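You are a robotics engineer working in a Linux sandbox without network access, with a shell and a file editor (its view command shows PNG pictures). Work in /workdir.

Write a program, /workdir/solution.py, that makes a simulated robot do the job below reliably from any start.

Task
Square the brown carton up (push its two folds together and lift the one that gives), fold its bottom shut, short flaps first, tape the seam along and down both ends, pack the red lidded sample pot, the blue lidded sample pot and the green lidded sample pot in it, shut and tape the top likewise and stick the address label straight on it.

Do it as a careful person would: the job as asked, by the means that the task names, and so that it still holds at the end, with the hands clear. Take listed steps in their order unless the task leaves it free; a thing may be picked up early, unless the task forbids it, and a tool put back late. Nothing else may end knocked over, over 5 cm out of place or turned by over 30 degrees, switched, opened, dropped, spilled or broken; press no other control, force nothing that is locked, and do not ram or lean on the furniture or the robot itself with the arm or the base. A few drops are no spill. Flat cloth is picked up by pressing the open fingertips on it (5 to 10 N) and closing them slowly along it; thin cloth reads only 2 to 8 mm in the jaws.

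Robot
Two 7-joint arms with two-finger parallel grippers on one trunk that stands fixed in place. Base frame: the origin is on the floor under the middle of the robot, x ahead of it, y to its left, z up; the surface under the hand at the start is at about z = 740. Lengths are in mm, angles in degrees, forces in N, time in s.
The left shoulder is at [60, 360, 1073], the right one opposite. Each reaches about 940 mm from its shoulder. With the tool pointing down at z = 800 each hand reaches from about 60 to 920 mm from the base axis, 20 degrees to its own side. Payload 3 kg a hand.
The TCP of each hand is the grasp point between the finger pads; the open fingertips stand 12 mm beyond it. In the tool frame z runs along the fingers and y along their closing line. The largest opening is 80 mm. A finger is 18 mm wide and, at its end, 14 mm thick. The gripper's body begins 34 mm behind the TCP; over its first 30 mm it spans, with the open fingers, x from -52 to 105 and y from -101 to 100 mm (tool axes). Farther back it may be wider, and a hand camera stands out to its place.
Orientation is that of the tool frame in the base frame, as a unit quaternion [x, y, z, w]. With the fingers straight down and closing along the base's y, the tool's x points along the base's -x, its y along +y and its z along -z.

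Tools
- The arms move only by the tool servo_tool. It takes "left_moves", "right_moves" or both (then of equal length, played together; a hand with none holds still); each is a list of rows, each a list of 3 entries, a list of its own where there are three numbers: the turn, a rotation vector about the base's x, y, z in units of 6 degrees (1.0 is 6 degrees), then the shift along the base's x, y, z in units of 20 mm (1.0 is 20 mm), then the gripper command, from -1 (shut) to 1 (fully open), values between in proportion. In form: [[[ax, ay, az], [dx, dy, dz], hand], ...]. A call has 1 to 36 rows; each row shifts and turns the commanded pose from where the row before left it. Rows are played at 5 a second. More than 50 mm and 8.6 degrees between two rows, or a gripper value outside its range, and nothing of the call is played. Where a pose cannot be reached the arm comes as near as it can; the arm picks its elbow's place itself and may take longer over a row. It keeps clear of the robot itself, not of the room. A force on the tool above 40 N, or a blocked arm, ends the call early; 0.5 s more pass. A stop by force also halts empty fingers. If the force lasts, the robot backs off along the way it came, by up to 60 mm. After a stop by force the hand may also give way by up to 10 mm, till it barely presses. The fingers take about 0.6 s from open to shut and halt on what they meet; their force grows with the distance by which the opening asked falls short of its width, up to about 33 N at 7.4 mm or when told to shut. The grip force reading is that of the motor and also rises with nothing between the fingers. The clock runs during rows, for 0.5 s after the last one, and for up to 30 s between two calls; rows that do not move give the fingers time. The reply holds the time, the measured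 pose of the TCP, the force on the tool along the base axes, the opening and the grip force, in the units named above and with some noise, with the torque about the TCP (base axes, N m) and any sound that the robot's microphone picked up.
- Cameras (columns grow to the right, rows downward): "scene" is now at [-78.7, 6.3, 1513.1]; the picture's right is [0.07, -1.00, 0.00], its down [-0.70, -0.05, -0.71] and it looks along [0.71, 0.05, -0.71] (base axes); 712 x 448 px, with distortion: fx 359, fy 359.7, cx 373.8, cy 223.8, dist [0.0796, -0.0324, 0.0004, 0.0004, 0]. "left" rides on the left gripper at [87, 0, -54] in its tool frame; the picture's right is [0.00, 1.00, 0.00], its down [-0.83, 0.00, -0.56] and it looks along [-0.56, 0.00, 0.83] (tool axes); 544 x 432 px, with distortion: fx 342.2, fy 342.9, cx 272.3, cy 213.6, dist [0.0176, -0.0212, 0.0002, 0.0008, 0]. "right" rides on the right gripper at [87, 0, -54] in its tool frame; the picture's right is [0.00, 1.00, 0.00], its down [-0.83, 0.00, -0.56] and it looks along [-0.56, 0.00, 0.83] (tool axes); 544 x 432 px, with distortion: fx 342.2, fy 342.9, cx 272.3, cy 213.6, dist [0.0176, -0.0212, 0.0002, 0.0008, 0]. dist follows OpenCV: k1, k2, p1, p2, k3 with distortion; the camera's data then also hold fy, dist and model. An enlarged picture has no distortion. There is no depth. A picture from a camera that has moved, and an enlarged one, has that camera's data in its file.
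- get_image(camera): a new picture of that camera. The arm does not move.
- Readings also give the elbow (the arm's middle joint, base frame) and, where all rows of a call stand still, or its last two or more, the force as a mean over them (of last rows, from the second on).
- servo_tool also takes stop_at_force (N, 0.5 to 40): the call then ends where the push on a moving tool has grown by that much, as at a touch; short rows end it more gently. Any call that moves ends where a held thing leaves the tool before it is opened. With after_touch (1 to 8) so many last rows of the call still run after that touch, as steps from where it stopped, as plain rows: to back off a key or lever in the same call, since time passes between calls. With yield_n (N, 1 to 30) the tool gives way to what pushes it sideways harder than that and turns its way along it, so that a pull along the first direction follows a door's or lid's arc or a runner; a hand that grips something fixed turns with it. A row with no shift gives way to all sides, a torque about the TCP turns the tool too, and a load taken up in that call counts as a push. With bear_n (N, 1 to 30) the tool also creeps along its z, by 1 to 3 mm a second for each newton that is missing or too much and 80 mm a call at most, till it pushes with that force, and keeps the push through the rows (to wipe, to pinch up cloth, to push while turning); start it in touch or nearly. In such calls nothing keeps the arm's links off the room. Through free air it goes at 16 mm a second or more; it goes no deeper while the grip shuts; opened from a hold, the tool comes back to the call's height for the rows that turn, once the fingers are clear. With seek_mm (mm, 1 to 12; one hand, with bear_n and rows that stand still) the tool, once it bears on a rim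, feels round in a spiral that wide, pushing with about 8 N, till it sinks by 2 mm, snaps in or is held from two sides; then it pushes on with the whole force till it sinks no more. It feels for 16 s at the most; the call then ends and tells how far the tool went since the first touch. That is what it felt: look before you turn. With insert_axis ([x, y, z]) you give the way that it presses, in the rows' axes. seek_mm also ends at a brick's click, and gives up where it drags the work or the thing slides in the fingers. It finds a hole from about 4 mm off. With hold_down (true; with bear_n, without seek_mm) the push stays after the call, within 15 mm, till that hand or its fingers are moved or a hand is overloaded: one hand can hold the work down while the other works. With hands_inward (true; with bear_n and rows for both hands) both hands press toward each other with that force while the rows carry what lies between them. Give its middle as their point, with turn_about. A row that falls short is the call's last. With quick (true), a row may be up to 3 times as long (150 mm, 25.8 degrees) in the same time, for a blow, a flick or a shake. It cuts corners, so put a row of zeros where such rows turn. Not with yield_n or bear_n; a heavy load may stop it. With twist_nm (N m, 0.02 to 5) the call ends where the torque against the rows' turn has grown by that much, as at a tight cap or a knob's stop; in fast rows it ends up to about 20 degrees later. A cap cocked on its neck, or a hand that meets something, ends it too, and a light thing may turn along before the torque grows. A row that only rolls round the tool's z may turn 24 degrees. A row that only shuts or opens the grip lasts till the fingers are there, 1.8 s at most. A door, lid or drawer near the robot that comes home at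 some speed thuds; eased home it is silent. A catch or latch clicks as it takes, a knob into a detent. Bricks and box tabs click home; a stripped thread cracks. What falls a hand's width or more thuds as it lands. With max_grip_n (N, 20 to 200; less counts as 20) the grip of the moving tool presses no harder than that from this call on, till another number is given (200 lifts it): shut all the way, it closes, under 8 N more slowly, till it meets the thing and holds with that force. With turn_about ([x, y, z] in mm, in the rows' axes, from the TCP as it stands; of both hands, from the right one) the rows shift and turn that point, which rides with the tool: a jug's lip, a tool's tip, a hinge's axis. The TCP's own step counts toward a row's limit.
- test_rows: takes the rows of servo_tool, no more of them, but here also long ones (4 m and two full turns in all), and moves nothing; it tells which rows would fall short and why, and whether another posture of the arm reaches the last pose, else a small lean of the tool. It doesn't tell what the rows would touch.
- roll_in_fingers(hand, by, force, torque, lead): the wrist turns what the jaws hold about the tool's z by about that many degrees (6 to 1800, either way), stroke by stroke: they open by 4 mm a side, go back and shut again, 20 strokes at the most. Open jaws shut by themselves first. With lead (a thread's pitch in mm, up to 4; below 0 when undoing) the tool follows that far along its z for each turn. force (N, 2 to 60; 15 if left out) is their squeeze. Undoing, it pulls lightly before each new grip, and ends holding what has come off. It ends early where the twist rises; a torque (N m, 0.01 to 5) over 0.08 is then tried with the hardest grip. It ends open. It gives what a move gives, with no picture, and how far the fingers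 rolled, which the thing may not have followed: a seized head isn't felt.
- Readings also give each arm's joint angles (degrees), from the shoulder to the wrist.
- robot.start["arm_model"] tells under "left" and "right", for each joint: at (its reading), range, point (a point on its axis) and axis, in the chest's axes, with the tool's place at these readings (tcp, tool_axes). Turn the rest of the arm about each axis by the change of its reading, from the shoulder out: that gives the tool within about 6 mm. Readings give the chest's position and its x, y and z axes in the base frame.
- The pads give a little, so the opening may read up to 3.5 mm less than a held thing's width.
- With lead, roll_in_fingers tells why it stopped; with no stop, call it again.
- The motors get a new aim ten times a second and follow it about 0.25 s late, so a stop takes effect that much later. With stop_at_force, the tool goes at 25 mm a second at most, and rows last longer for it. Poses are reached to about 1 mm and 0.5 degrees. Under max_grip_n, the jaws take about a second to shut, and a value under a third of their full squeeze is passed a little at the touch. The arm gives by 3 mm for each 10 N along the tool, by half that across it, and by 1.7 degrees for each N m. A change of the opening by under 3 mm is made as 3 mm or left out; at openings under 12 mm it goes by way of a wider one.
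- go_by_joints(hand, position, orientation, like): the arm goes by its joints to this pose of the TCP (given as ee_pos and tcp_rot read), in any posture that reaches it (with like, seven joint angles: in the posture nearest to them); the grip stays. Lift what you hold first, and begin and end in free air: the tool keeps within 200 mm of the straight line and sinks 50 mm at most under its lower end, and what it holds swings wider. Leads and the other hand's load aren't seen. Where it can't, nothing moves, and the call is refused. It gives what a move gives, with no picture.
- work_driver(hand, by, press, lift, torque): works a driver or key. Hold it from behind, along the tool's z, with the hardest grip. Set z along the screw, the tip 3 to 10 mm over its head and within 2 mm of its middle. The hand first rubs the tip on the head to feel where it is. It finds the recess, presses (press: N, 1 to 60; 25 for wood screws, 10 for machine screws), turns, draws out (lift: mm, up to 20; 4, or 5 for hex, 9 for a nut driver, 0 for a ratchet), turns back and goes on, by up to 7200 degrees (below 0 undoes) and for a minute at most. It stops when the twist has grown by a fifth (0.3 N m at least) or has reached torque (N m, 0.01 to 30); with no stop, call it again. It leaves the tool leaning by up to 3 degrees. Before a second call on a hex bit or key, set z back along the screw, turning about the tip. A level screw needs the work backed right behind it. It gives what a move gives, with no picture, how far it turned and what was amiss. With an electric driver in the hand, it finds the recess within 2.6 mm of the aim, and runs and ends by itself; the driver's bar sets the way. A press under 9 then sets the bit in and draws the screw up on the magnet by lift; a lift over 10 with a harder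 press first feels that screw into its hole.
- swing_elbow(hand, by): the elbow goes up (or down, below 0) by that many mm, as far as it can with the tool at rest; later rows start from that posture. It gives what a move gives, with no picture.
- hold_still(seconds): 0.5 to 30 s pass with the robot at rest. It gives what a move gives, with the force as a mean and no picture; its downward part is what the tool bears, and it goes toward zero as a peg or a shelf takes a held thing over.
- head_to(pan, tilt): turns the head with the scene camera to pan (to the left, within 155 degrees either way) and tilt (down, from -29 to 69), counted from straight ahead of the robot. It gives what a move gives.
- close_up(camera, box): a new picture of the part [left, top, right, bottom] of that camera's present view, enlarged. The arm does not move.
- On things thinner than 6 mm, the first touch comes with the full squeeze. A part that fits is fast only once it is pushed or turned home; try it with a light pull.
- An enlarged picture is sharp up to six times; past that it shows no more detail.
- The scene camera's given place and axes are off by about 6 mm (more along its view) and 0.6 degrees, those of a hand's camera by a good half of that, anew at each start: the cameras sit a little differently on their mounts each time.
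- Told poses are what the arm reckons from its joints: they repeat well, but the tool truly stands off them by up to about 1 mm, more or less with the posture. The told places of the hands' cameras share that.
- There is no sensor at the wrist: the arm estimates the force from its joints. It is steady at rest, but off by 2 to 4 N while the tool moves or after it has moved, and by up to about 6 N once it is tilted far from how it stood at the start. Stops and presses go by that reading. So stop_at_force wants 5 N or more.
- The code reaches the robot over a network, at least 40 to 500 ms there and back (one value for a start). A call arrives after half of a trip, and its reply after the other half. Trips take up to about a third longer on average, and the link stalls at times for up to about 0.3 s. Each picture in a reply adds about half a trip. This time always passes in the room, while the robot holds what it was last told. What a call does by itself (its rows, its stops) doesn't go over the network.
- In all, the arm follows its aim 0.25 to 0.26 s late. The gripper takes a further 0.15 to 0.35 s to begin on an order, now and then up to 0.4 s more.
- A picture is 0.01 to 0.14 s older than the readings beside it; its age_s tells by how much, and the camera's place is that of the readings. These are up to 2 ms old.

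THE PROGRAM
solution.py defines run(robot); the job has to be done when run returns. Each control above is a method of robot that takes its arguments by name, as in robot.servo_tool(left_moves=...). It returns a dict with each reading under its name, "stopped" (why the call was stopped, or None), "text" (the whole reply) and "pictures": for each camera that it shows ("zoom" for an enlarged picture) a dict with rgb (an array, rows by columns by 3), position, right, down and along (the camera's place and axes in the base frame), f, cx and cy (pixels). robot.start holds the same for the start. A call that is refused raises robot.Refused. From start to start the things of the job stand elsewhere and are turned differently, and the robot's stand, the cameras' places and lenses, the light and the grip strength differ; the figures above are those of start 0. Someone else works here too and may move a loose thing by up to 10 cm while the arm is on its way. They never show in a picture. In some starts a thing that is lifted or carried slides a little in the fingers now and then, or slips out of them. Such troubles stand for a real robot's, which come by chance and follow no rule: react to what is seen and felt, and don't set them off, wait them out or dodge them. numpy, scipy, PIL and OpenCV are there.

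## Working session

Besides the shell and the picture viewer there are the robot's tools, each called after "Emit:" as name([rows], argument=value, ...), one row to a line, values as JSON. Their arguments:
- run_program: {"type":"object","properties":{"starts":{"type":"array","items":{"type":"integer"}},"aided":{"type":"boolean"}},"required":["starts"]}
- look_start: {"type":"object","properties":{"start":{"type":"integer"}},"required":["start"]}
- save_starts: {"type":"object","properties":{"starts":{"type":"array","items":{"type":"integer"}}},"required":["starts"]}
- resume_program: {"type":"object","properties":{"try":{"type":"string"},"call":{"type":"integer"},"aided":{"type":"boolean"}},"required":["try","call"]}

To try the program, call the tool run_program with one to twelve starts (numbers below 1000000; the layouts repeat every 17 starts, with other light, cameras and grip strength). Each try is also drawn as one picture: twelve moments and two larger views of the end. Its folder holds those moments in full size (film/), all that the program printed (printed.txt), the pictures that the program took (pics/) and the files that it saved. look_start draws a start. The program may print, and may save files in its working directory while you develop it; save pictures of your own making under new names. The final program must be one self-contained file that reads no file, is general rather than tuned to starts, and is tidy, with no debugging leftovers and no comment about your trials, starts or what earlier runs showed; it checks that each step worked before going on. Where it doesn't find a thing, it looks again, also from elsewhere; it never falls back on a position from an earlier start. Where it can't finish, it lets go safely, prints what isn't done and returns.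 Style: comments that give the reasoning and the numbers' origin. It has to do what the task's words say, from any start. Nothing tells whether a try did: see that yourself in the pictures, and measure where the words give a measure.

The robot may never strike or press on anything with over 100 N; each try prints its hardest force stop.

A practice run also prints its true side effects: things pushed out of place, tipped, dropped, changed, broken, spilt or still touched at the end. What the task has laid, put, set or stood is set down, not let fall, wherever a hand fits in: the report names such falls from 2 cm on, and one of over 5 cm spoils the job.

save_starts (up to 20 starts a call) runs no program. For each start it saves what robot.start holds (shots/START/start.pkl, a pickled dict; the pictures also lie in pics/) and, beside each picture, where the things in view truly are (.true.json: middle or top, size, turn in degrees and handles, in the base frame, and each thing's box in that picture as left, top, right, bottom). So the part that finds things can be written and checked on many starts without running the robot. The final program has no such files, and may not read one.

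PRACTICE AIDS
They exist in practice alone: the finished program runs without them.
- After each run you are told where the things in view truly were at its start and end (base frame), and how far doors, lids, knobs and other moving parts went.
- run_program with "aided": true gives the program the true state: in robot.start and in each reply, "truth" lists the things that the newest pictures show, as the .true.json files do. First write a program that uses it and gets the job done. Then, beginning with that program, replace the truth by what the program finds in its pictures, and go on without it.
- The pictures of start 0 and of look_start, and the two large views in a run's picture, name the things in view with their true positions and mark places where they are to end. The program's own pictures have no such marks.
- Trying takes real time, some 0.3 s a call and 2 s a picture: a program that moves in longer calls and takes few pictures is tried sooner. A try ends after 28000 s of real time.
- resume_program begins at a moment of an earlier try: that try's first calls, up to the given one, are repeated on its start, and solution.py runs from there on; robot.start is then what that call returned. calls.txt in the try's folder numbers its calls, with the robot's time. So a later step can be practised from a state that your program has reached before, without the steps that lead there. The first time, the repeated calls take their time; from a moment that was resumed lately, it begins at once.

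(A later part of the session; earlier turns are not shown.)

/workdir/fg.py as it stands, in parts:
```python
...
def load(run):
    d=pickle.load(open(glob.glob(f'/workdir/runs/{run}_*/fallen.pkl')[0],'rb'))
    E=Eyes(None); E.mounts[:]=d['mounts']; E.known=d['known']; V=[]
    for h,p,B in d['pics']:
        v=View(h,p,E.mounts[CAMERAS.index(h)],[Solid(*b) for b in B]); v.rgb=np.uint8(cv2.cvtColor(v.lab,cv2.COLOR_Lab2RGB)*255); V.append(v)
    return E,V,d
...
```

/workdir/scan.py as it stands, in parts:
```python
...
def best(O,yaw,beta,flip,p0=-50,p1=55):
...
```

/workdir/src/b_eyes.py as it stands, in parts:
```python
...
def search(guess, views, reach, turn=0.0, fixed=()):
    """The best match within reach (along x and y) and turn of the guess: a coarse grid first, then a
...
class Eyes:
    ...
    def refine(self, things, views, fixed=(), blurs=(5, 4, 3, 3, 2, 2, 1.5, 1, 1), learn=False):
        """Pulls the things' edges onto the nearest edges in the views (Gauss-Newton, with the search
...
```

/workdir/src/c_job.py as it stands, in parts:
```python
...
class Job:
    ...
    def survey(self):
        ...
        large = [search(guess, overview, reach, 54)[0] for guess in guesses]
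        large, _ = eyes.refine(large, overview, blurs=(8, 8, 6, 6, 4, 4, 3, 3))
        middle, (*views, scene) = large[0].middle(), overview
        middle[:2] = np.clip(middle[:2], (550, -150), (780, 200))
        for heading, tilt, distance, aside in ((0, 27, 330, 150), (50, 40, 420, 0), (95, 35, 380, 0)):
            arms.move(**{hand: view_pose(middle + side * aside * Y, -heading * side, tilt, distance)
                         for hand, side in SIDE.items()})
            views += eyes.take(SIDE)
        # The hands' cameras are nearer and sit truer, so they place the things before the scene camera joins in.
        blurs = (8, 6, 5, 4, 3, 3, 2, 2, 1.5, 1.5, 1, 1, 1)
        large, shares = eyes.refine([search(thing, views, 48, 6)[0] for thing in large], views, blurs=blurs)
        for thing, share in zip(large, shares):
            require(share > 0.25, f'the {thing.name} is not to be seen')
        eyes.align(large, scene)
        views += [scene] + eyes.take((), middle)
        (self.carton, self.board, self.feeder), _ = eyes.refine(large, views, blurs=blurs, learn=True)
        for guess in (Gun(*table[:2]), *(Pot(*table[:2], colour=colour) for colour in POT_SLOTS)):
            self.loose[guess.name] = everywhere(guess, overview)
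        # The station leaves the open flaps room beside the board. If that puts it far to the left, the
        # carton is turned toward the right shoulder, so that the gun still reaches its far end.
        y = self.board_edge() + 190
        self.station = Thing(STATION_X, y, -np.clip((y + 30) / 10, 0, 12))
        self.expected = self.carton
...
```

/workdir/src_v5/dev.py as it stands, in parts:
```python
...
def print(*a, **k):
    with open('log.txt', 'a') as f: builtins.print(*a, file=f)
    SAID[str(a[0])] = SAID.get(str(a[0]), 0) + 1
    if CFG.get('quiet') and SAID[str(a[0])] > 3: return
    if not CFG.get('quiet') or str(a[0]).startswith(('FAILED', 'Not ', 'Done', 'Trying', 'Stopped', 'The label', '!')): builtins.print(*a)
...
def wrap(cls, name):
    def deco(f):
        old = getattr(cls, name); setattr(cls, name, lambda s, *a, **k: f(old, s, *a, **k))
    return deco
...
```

```bash
cd /workdir && python3 - <<'P'
def sub(f,a,b):
    s=open(f).read(); assert s.count(a)==1,(f,a); open(f,'w').write(s.replace(a,b))
sub('src/c_job.py','''        # The hands' cameras are nearer and sit truer, so they place the things before the scene camera joins in.
        blurs = (8, 6, 5, 4, 3, 3, 2, 2, 1.5, 1.5, 1, 1, 1)
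        large, shares = eyes.refine([search(thing, views, 48, 6)[0] for thing in large], views, blurs=blurs)
''','''        # The hands' cameras are nearer and sit truer, so they place the things before the scene camera joins in.
        # Till the mounts are known the views disagree, so each thing starts from the one that shows it best.
        large = [max((search(thing, [view], 48, 6) for view in views), key=lambda found: found[1])[0]
                 for thing in large]
        blurs = (8, 6, 5, 4, 3, 3, 2, 2, 1.5, 1.5, 1, 1, 1)
        large, shares = eyes.refine(large, views, blurs=blurs)
''')
P
cp /tmp/new.pkl /tmp/new1.pkl; python3 sv3.py /tmp/new.pkl > /tmp/new.txt 2>&1; python3 sv5.py /tmp/new.pkl /tmp/new1.pkl > /tmp/rep.txt; S="$(seq 40 88) $(seq 90 114)"; PERT=1 python3 sv3.py /tmp/pn.pkl $(python3 -c "
import pickle
print(*[r['n'] for r in pickle.load(open('/tmp/base.pkl','rb')) if r['n']>=60])") > /tmp/pn.txt 2>&1; (echo PERT new; python3 sv5.py /tmp/pn.pkl /tmp/new.pkl) >> /tmp/rep.txt 2>&1; true
```

```text
Still running in the background as job /tmp/bash_jobs.1000/eee141e30c2c (pid 21905).
```

```bash
cat /tmp/rep.txt | cut -c1-200
```

```text
94 errors []
scene overview share pct
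 [[0.32 0.58 0.57]
 [0.33 0.59 0.6 ]
 [0.34 0.6  0.61]
 [0.39 0.68 0.69]]
mount sd
 [[2.14 2.23 4.   0.29 0.23 0.2 ]
 [1.58 2.26 4.38 0.24 0.22 0.2 ]
 [1.58 1.89 6.32 0.37 0.39 0.36]] 
max
 [[ 7.72  6.54 10.75  0.87  0.88  0.47]
 [ 5.74  5.81 11.59  0.57  0.55  0.43]
 [ 3.72  5.42 16.44  1.08  1.11  0.94]]
time 12.757213627585106
74 [0.33 0.6  0.57] [0.36 0.74 0.75] [ 0.3   1.86  2.42 -0.37 -0.08  0.11]
114 [0.32 0.65 0.61] [0.4  0.78 0.79] [ 2.18 -0.82  1.11 -0.21 -0.48  0.07]
40 [0.35 0.64 0.62] [0.42 0.82 0.8 ] [-0.68 -0.42 12.56 -0.41 -0.71 -0.19]
48 [0.32 0.62 0.68] [0.38 0.74 0.81] [1.01 1.05 8.32 0.08 0.   0.26]
43 [0.37 0.58 0.68] [0.47 0.75 0.77] [-2.2   1.76 -2.7  -0.88 -0.52  0.38]
46 [0.38 0.67 0.59] [0.5  0.78 0.84] [ 0.21 -1.58 -0.75  0.62  0.84  0.62]
[[  0.15   0.11 107.    -0.    -0.  ]
 [  0.13   0.03  91.    -0.    -0.  ]
 [  0.1    0.03 110.    -0.     0.  ]
 [  0.09   0.02  94.    -0.    -0.  ]
 [  0.08   0.02  77.     0.01  -0.  ]
 [  0.07   0.01  34.    -0.     0.  ]]
worst share change
 [[  0.01   0.01  75.    -0.01   0.  ]
 [  0.     0.    27.    -0.01   0.  ]
 [  0.02   0.01 114.    -0.    -0.  ]]
mean [ 0.02  0.01 67.71 -0.   -0.  ]
q [[0.33 0.6  0.55]
 [0.34 0.6  0.56]
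 [0.35 0.6  0.57]
 [0.35 0.61 0.58]
 [0.37 0.65 0.62]] [(np.float64(0.6), 26), (np.float64(0.6), 41), (np.float64(0.6), 45), (np.float64(0.6), 73), (np.float64(0.6), 74), (np.float64(0.6), 76), (np.float64(0.6), 79), (np.float64(0.61), 
PERT new
55 errors []
scene overview share pct
 [[0.32 0.58 0.57]
 [0.33 0.59 0.6 ]
 [0.34 0.6  0.61]
 [0.39 0.68 0.69]]
mount sd
 [[2.19 2.27 4.06 0.36 0.29 0.25]
 [1.6  2.29 4.49 0.28 0.29 0.25]
 [1.48 1.75 6.54 0.66 0.65 0.75]] 
max
 [[ 7.81  5.35  8.21  0.89  0.76  0.6 ]
 [ 5.77  6.51 11.6   0.58  0.72  0.57]
 [ 3.27  5.5  16.49  1.32  1.39  1.51]]
time 12.83748708549091
74 [0.33 0.61 0.57] [0.36 0.74 0.75] [-0.1   1.81  2.31 -0.8  -0.14 -0.76]
114 [0.32 0.65 0.61] [0.39 0.78 0.79] [ 1.7  -0.69  1.33 -1.09 -0.59 -0.35]
83 [0.35 0.58 0.71] [0.44 0.74 0.79] [-0.59  1.41 10.47 -0.01 -0.26  1.51]
91 [0.38 0.67 0.6 ] [0.45 0.75 0.83] [ 1.63 -0.55  6.65 -0.93  0.98  0.74]
108 [0.39 0.65 0.61] [0.45 0.76 0.8 ] [-0.87  1.23  1.64  0.67  0.28 -0.85]
60 [0.38 0.6  0.68] [0.49 0.78 0.76] [-1.    0.44 -8.4  -0.47  0.33  1.03]
[[  0.38   0.23  86.    -0.    -0.  ]
 [  0.35   0.21  89.    -0.01  -0.  ]
 [  0.3    0.2  109.     0.01  -0.  ]
 [  0.27   0.22  75.     0.01  -0.  ]
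 [  0.24   0.19  93.     0.    -0.  ]
 [  0.24   0.14 105.     0.     0.  ]]
worst share change
 [[ 0.05  0.04 82.   -0.02 -0.  ]
 [ 0.08  0.05 67.   -0.02 -0.  ]
 [ 0.14  0.11 83.   -0.02  0.  ]]
mean [ 0.15  0.12 87.   -0.   -0.  ]
q [[0.33 0.6  0.55]
 [0.34 0.6  0.56]
 [0.35 0.6  0.56]
 [0.35 0.61 0.58]
 [0.38 0.64 0.62]] [(np.float64(0.6), 74), (np.float64(0.6), 76), (np.float64(0.6), 79), (np.float64(0.6), 111), (np.float64(0.61), 73), (np.float64(0.61), 82), (np.float64(0.61), 83), (np.float64(0.6
```

```bash
cd /workdir && cp exp.py exp_prev.py && cat > exp.py <<'P'
@wrap(Eyes, 'still_there')
def _(old, s, *a, **k):
    old(s, *a, **k); return False
P
./mk quiet exp=1; grep -E "look .* q 0\.(2|3[01])" runs/*/log.txt | grep -E "^runs/(09|1)" | cut -c1-190 | tail -20; grep -c "" /dev/null; grep -hE "^.  look (stand_up|fold_bottom_ends|hold_seam) flaps" runs/{09,1}*/log.txt | grep -oE "q [0-9.]+" | sort | uniq -c | head -12 | tr '\n' ';'
```

```text
runs/117_start36/log.txt:   look stand_up flaps [594.8 4.1 90.9 88.4 0. 0.6 0.7 -2.4] err [-1.7 0.6 0.6 -0.9 0. 0.6 0.6 -2.4] q 0.27
runs/117_start36/log.txt:   look fold_bottom_ends flaps [593.3 2.7 91.8 87.9 90. 90. 0.9 -4.3] err [-2.2 0.7 0.4 -0.7 -0.9 -1. 0.8 -4.3] q 0.30
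runs/117_start36/log.txt:   look hold_seam flaps [597.7 -3.1 -4.3 88.5 90. 90. 37.7 90. ] err [-0.8 -1.8 -0.9 1.1 -0.9 -0.8 -3.7 1.2] q 0.28
0
      1 q 0.27;      1 q 0.28;      1 q 0.30;      3 q 0.33;      5 q 0.34;     12 q 0.35;     13 q 0.36;     12 q 0.37;     16 q 0.38;     14 q 0.39;      2 q 0.40;      5 q 0.41;
```

Emit:
run_program(starts=[110], aided=true)

```text
start 110: the program ran to its end; ended at 956 s after 455 calls; force stops 0; side effects: none; picture: runs/141_start110/film.png
truly, at the start (base frame, mm): brown carton middle [674.0, 63.0, 742.0], turned -93.0 degrees; red lidded sample pot middle [583.0, -229.0, 770.0], turned -91.0 degrees; brown carton inside top [625.0, 65.0, 813.0], turned -93.0 degrees; blue lidded sample pot middle [663.0, -230.0, 770.0], turned -91.0 degrees; green lidded sample pot middle [743.0, -231.0, 770.0], turned -91.0 degrees; address label middle [691.0, 291.0, 823.0], turned -55.0 degrees; brown carton left bottom flap middle [588.0, 97.0, 748.0], turned to 0.0 degrees (shut 90.0, open 0.0); label feeder middle [718.0, 310.0, 785.0], turned -55.0 degrees; brown carton front bottom flap middle [583.0, 67.0, 742.0], turned to 0.0 degrees (shut 90.0, open 0.0); brown carton left wall middle [676.0, 93.0, 748.0], turned to 2.0 degrees (shut 90.0, open 0.0); label board middle [705.0, 300.0, 744.0], turned -55.0 degrees; brown carton left top flap middle [763.0, 89.0, 748.0], turned to 0.0 degrees (shut 90.0, open 0.0); brown carton front top flap middle [766.0, 59.0, 742.0], turned to 0.0 degrees (shut 90.0, open 0.0); brown carton back bottom flap middle [577.0, -73.0, 751.0], turned to 0.0 degrees (shut 90.0, open 0.0); brown carton back wall middle [668.0, -77.0, 751.0], turned to 178.0 degrees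 (shut 90.0, open 0.0); brown carton back top flap middle [759.0, -81.0, 751.0], turned to 0.0 degrees (shut 90.0, open 0.0)
truly, at the end (base frame, mm): brown carton middle [658.0, -77.0, 797.0], turned 176.0 degrees; address label middle [659.0, 26.0, 855.0], turned -95.0 degrees; red tape gun middle [692.0, -355.0, 777.0], turned -1.0 degrees; label feeder middle [719.0, 310.0, 785.0], turned -55.0 degrees; sample board middle [707.0, -316.0, 744.0], turned -91.0 degrees; label board middle [706.0, 301.0, 744.0], turned -55.0 degrees; brown carton front top flap middle [661.0, -41.0, 853.0], turned to 90.2 degrees (shut 90.0, open 0.0); brown carton right top flap middle [594.0, 1.0, 849.0], turned to 89.9 degrees (shut 90.0, open 0.0); brown carton left top flap middle [726.0, -12.0, 849.0], turned to 89.9 degrees (shut 90.0, open 0.0); brown carton back top flap middle [660.0, 31.0, 853.0], turned to 90.2 degrees (shut 90.0, open 0.0); brown carton back wall middle [662.0, 67.0, 797.0], turned to 92.8 degrees (shut 90.0, open 0.0); brown carton right wall middle [559.0, 3.0, 797.0], turned to 87.2 degrees (shut 90.0, open 0.0)
truly, parts that move: brown carton left bottom flap turns from 90 (shut) to 0 (open) degrees: 0 at the start, 0 to 172 on the way, 89.7 at the end; brown carton front bottom flap turns from 90 (shut) to 0 (open) degrees: 0 at the start, -0.1 to 90.4 on the way, 90 at the end; brown carton left wall turns from 90 (shut) to 0 (open) degrees: 2 at the start, 2 to 135 on the way, 87.2 at the end; brown carton left top flap turns from 90 (shut) to 0 (open) degrees: 0 at the start, -106.8 to 139.4 on the way, 89.9 at the end; brown carton front top flap turns from 90 (shut) to 0 (open) degrees: 0 at the start, -124 to 90.3 on the way, 90.2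 at the end; brown carton back bottom flap turns from 90 (shut) to 0 (open) degrees: 0 at the start, 0 to 90.4 on the way, 90 at the end; brown carton back wall turns from 90 (shut) to 0 (open) degrees: 178 at the start, 45 to 178 on the way, 92.8 at the end; brown carton back top flap turns from 90 (shut) to 0 (open) degrees: 0 at the start, -125.3 to 90.4 on the way, 90.2 at the end
The label lies 0 degrees off the line of the carton.
Done.
```

```bash
cd /workdir && grep -E "near limit|^!|fmax" runs/141_start110/log.txt | tr '\n' ';' | cut -c1-600; echo; ./mk final && cp solution.py solution_v6.py && rm -rf src_v6 && cp -r src src_v6 && awk 'length>120' solution.py | wc -l && diff solution_v5.py solution.py
```

```text
   fmax 3 2 ;   near limit ('push_folds', 1134) right [9.4, 27.6, 8.8, 132.1, -11.3, 20.9, 117.9];   near limit ('sweep', 1131) right [36.5, 15.6, -8.9, 127.0, 3.8, 37.6, 115.3];   fmax 33 34 ;   fmax 10 9 ;   fmax 7 8 ;   fmax 4 2 ;   fmax 16 12 ['snap'];   fmax 0 0 ;   fmax 11 10 ;   fmax 5 8 ;   fmax 4 3 ;   near limit ('fold_top_ends', 1370) right [18.3, 11.3, 21.0, 133.3, 15.9, 26.5, 118.8];   near limit ('fold_top_ends', 1371) right [37.3, 17.8, 2.7, 131.4, 19.9, 22.8, 115.6];   near limit ('fold_top_ends', 1374) right [64.9, 5.6, -26.2, 129.5, 18.5, 38.4, 119.0];   fmax 5 8 ;   fmax 18 

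0
505a506
> UNMOVED = 8.0       # two sightings of a thing at rest differ by less: the stated errors of two hand cameras
723a725,733
>     def align(self, things, view):
>         """Turns a camera on its mount till the things lie in its view roughly where they are known to be. The
>         scene camera's stated errors come to 20 mm on the table; from so far, refine() can catch wrong edges."""
>         solids, pivot = [solid for thing in things for solid in thing.solids()], things[0].frame().origin
>         shifts = np.array(list(product(steps(-60, 60, 4), steps(-60, 60, 4), [0])))
>         shift = shifts[fitness(solids, [view], 6, shifts=shifts, pivot=pivot).argmax()]
>         turn = np.cross(unit(view.local(pivot + shift)), unit(view.local(pivot)))
>         self.mounts[CAMERAS.index(view.camera), 3:] += np.degrees(turn)
> 
734c744
<         return share > 0.3 and seen.apart(thing) < 8
---
>         return share > 0.3 and seen.apart(thing) < UNMOVED
943a954
>         false_alarm = False
957c968
<                 if self.eyes.still_there(thing, self.eyes.take([hand]), self.others(thing)):
---
>                 if false_alarm or self.eyes.still_there(thing, self.eyes.take([hand]), self.others(thing)):
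959a971
>             false_alarm = seen and seen.apart(thing) < UNMOVED      # the last view was too poor to go by
1018c1030
<         middle, views = large[0].middle(), list(overview)
---
>         middle, (*views, scene) = large[0].middle(), overview
1024c1036,1039
<         views += eyes.take((), middle)
---
>         # The hands' cameras are nearer and sit truer, so they place the things before the scene camera joins in.
>         # Till the mounts are known the views disagree, so each thing starts from the one that shows it best.
>         large = [max((search(thing, [view], 48, 6) for view in views), key=lambda found: found[1])[0]
>                  for thing in large]
1028a1044,1045
>         eyes.align(large, scene)
>         views += [scene] + eyes.take((), middle)
1065,1067c1082,1091
<         arms.both(press, [(0, 200), (0, 25)])
<         arms.both(press, [(0, 4)], step=5)
<         require(self.eyes.still_there(start, self.eyes.take(SIDE, start.middle())), 'the carton was moved')
---
>         def bear_down():
>             arms.both(press, [(0, 200), (0, 25)])
>             arms.both(press, [(0, 4)], step=5)
> 
>         bear_down()
>         if not self.eyes.still_there(start, self.eyes.take(SIDE, start.middle())):
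>             # The hands hide most of its edges, so only a clear look settles it.
>             arms.both(press, [(0, 40), (0, 250)])
>             require(self.look(start).apart(start) < UNMOVED, 'the carton was moved')
>             bear_down()
```

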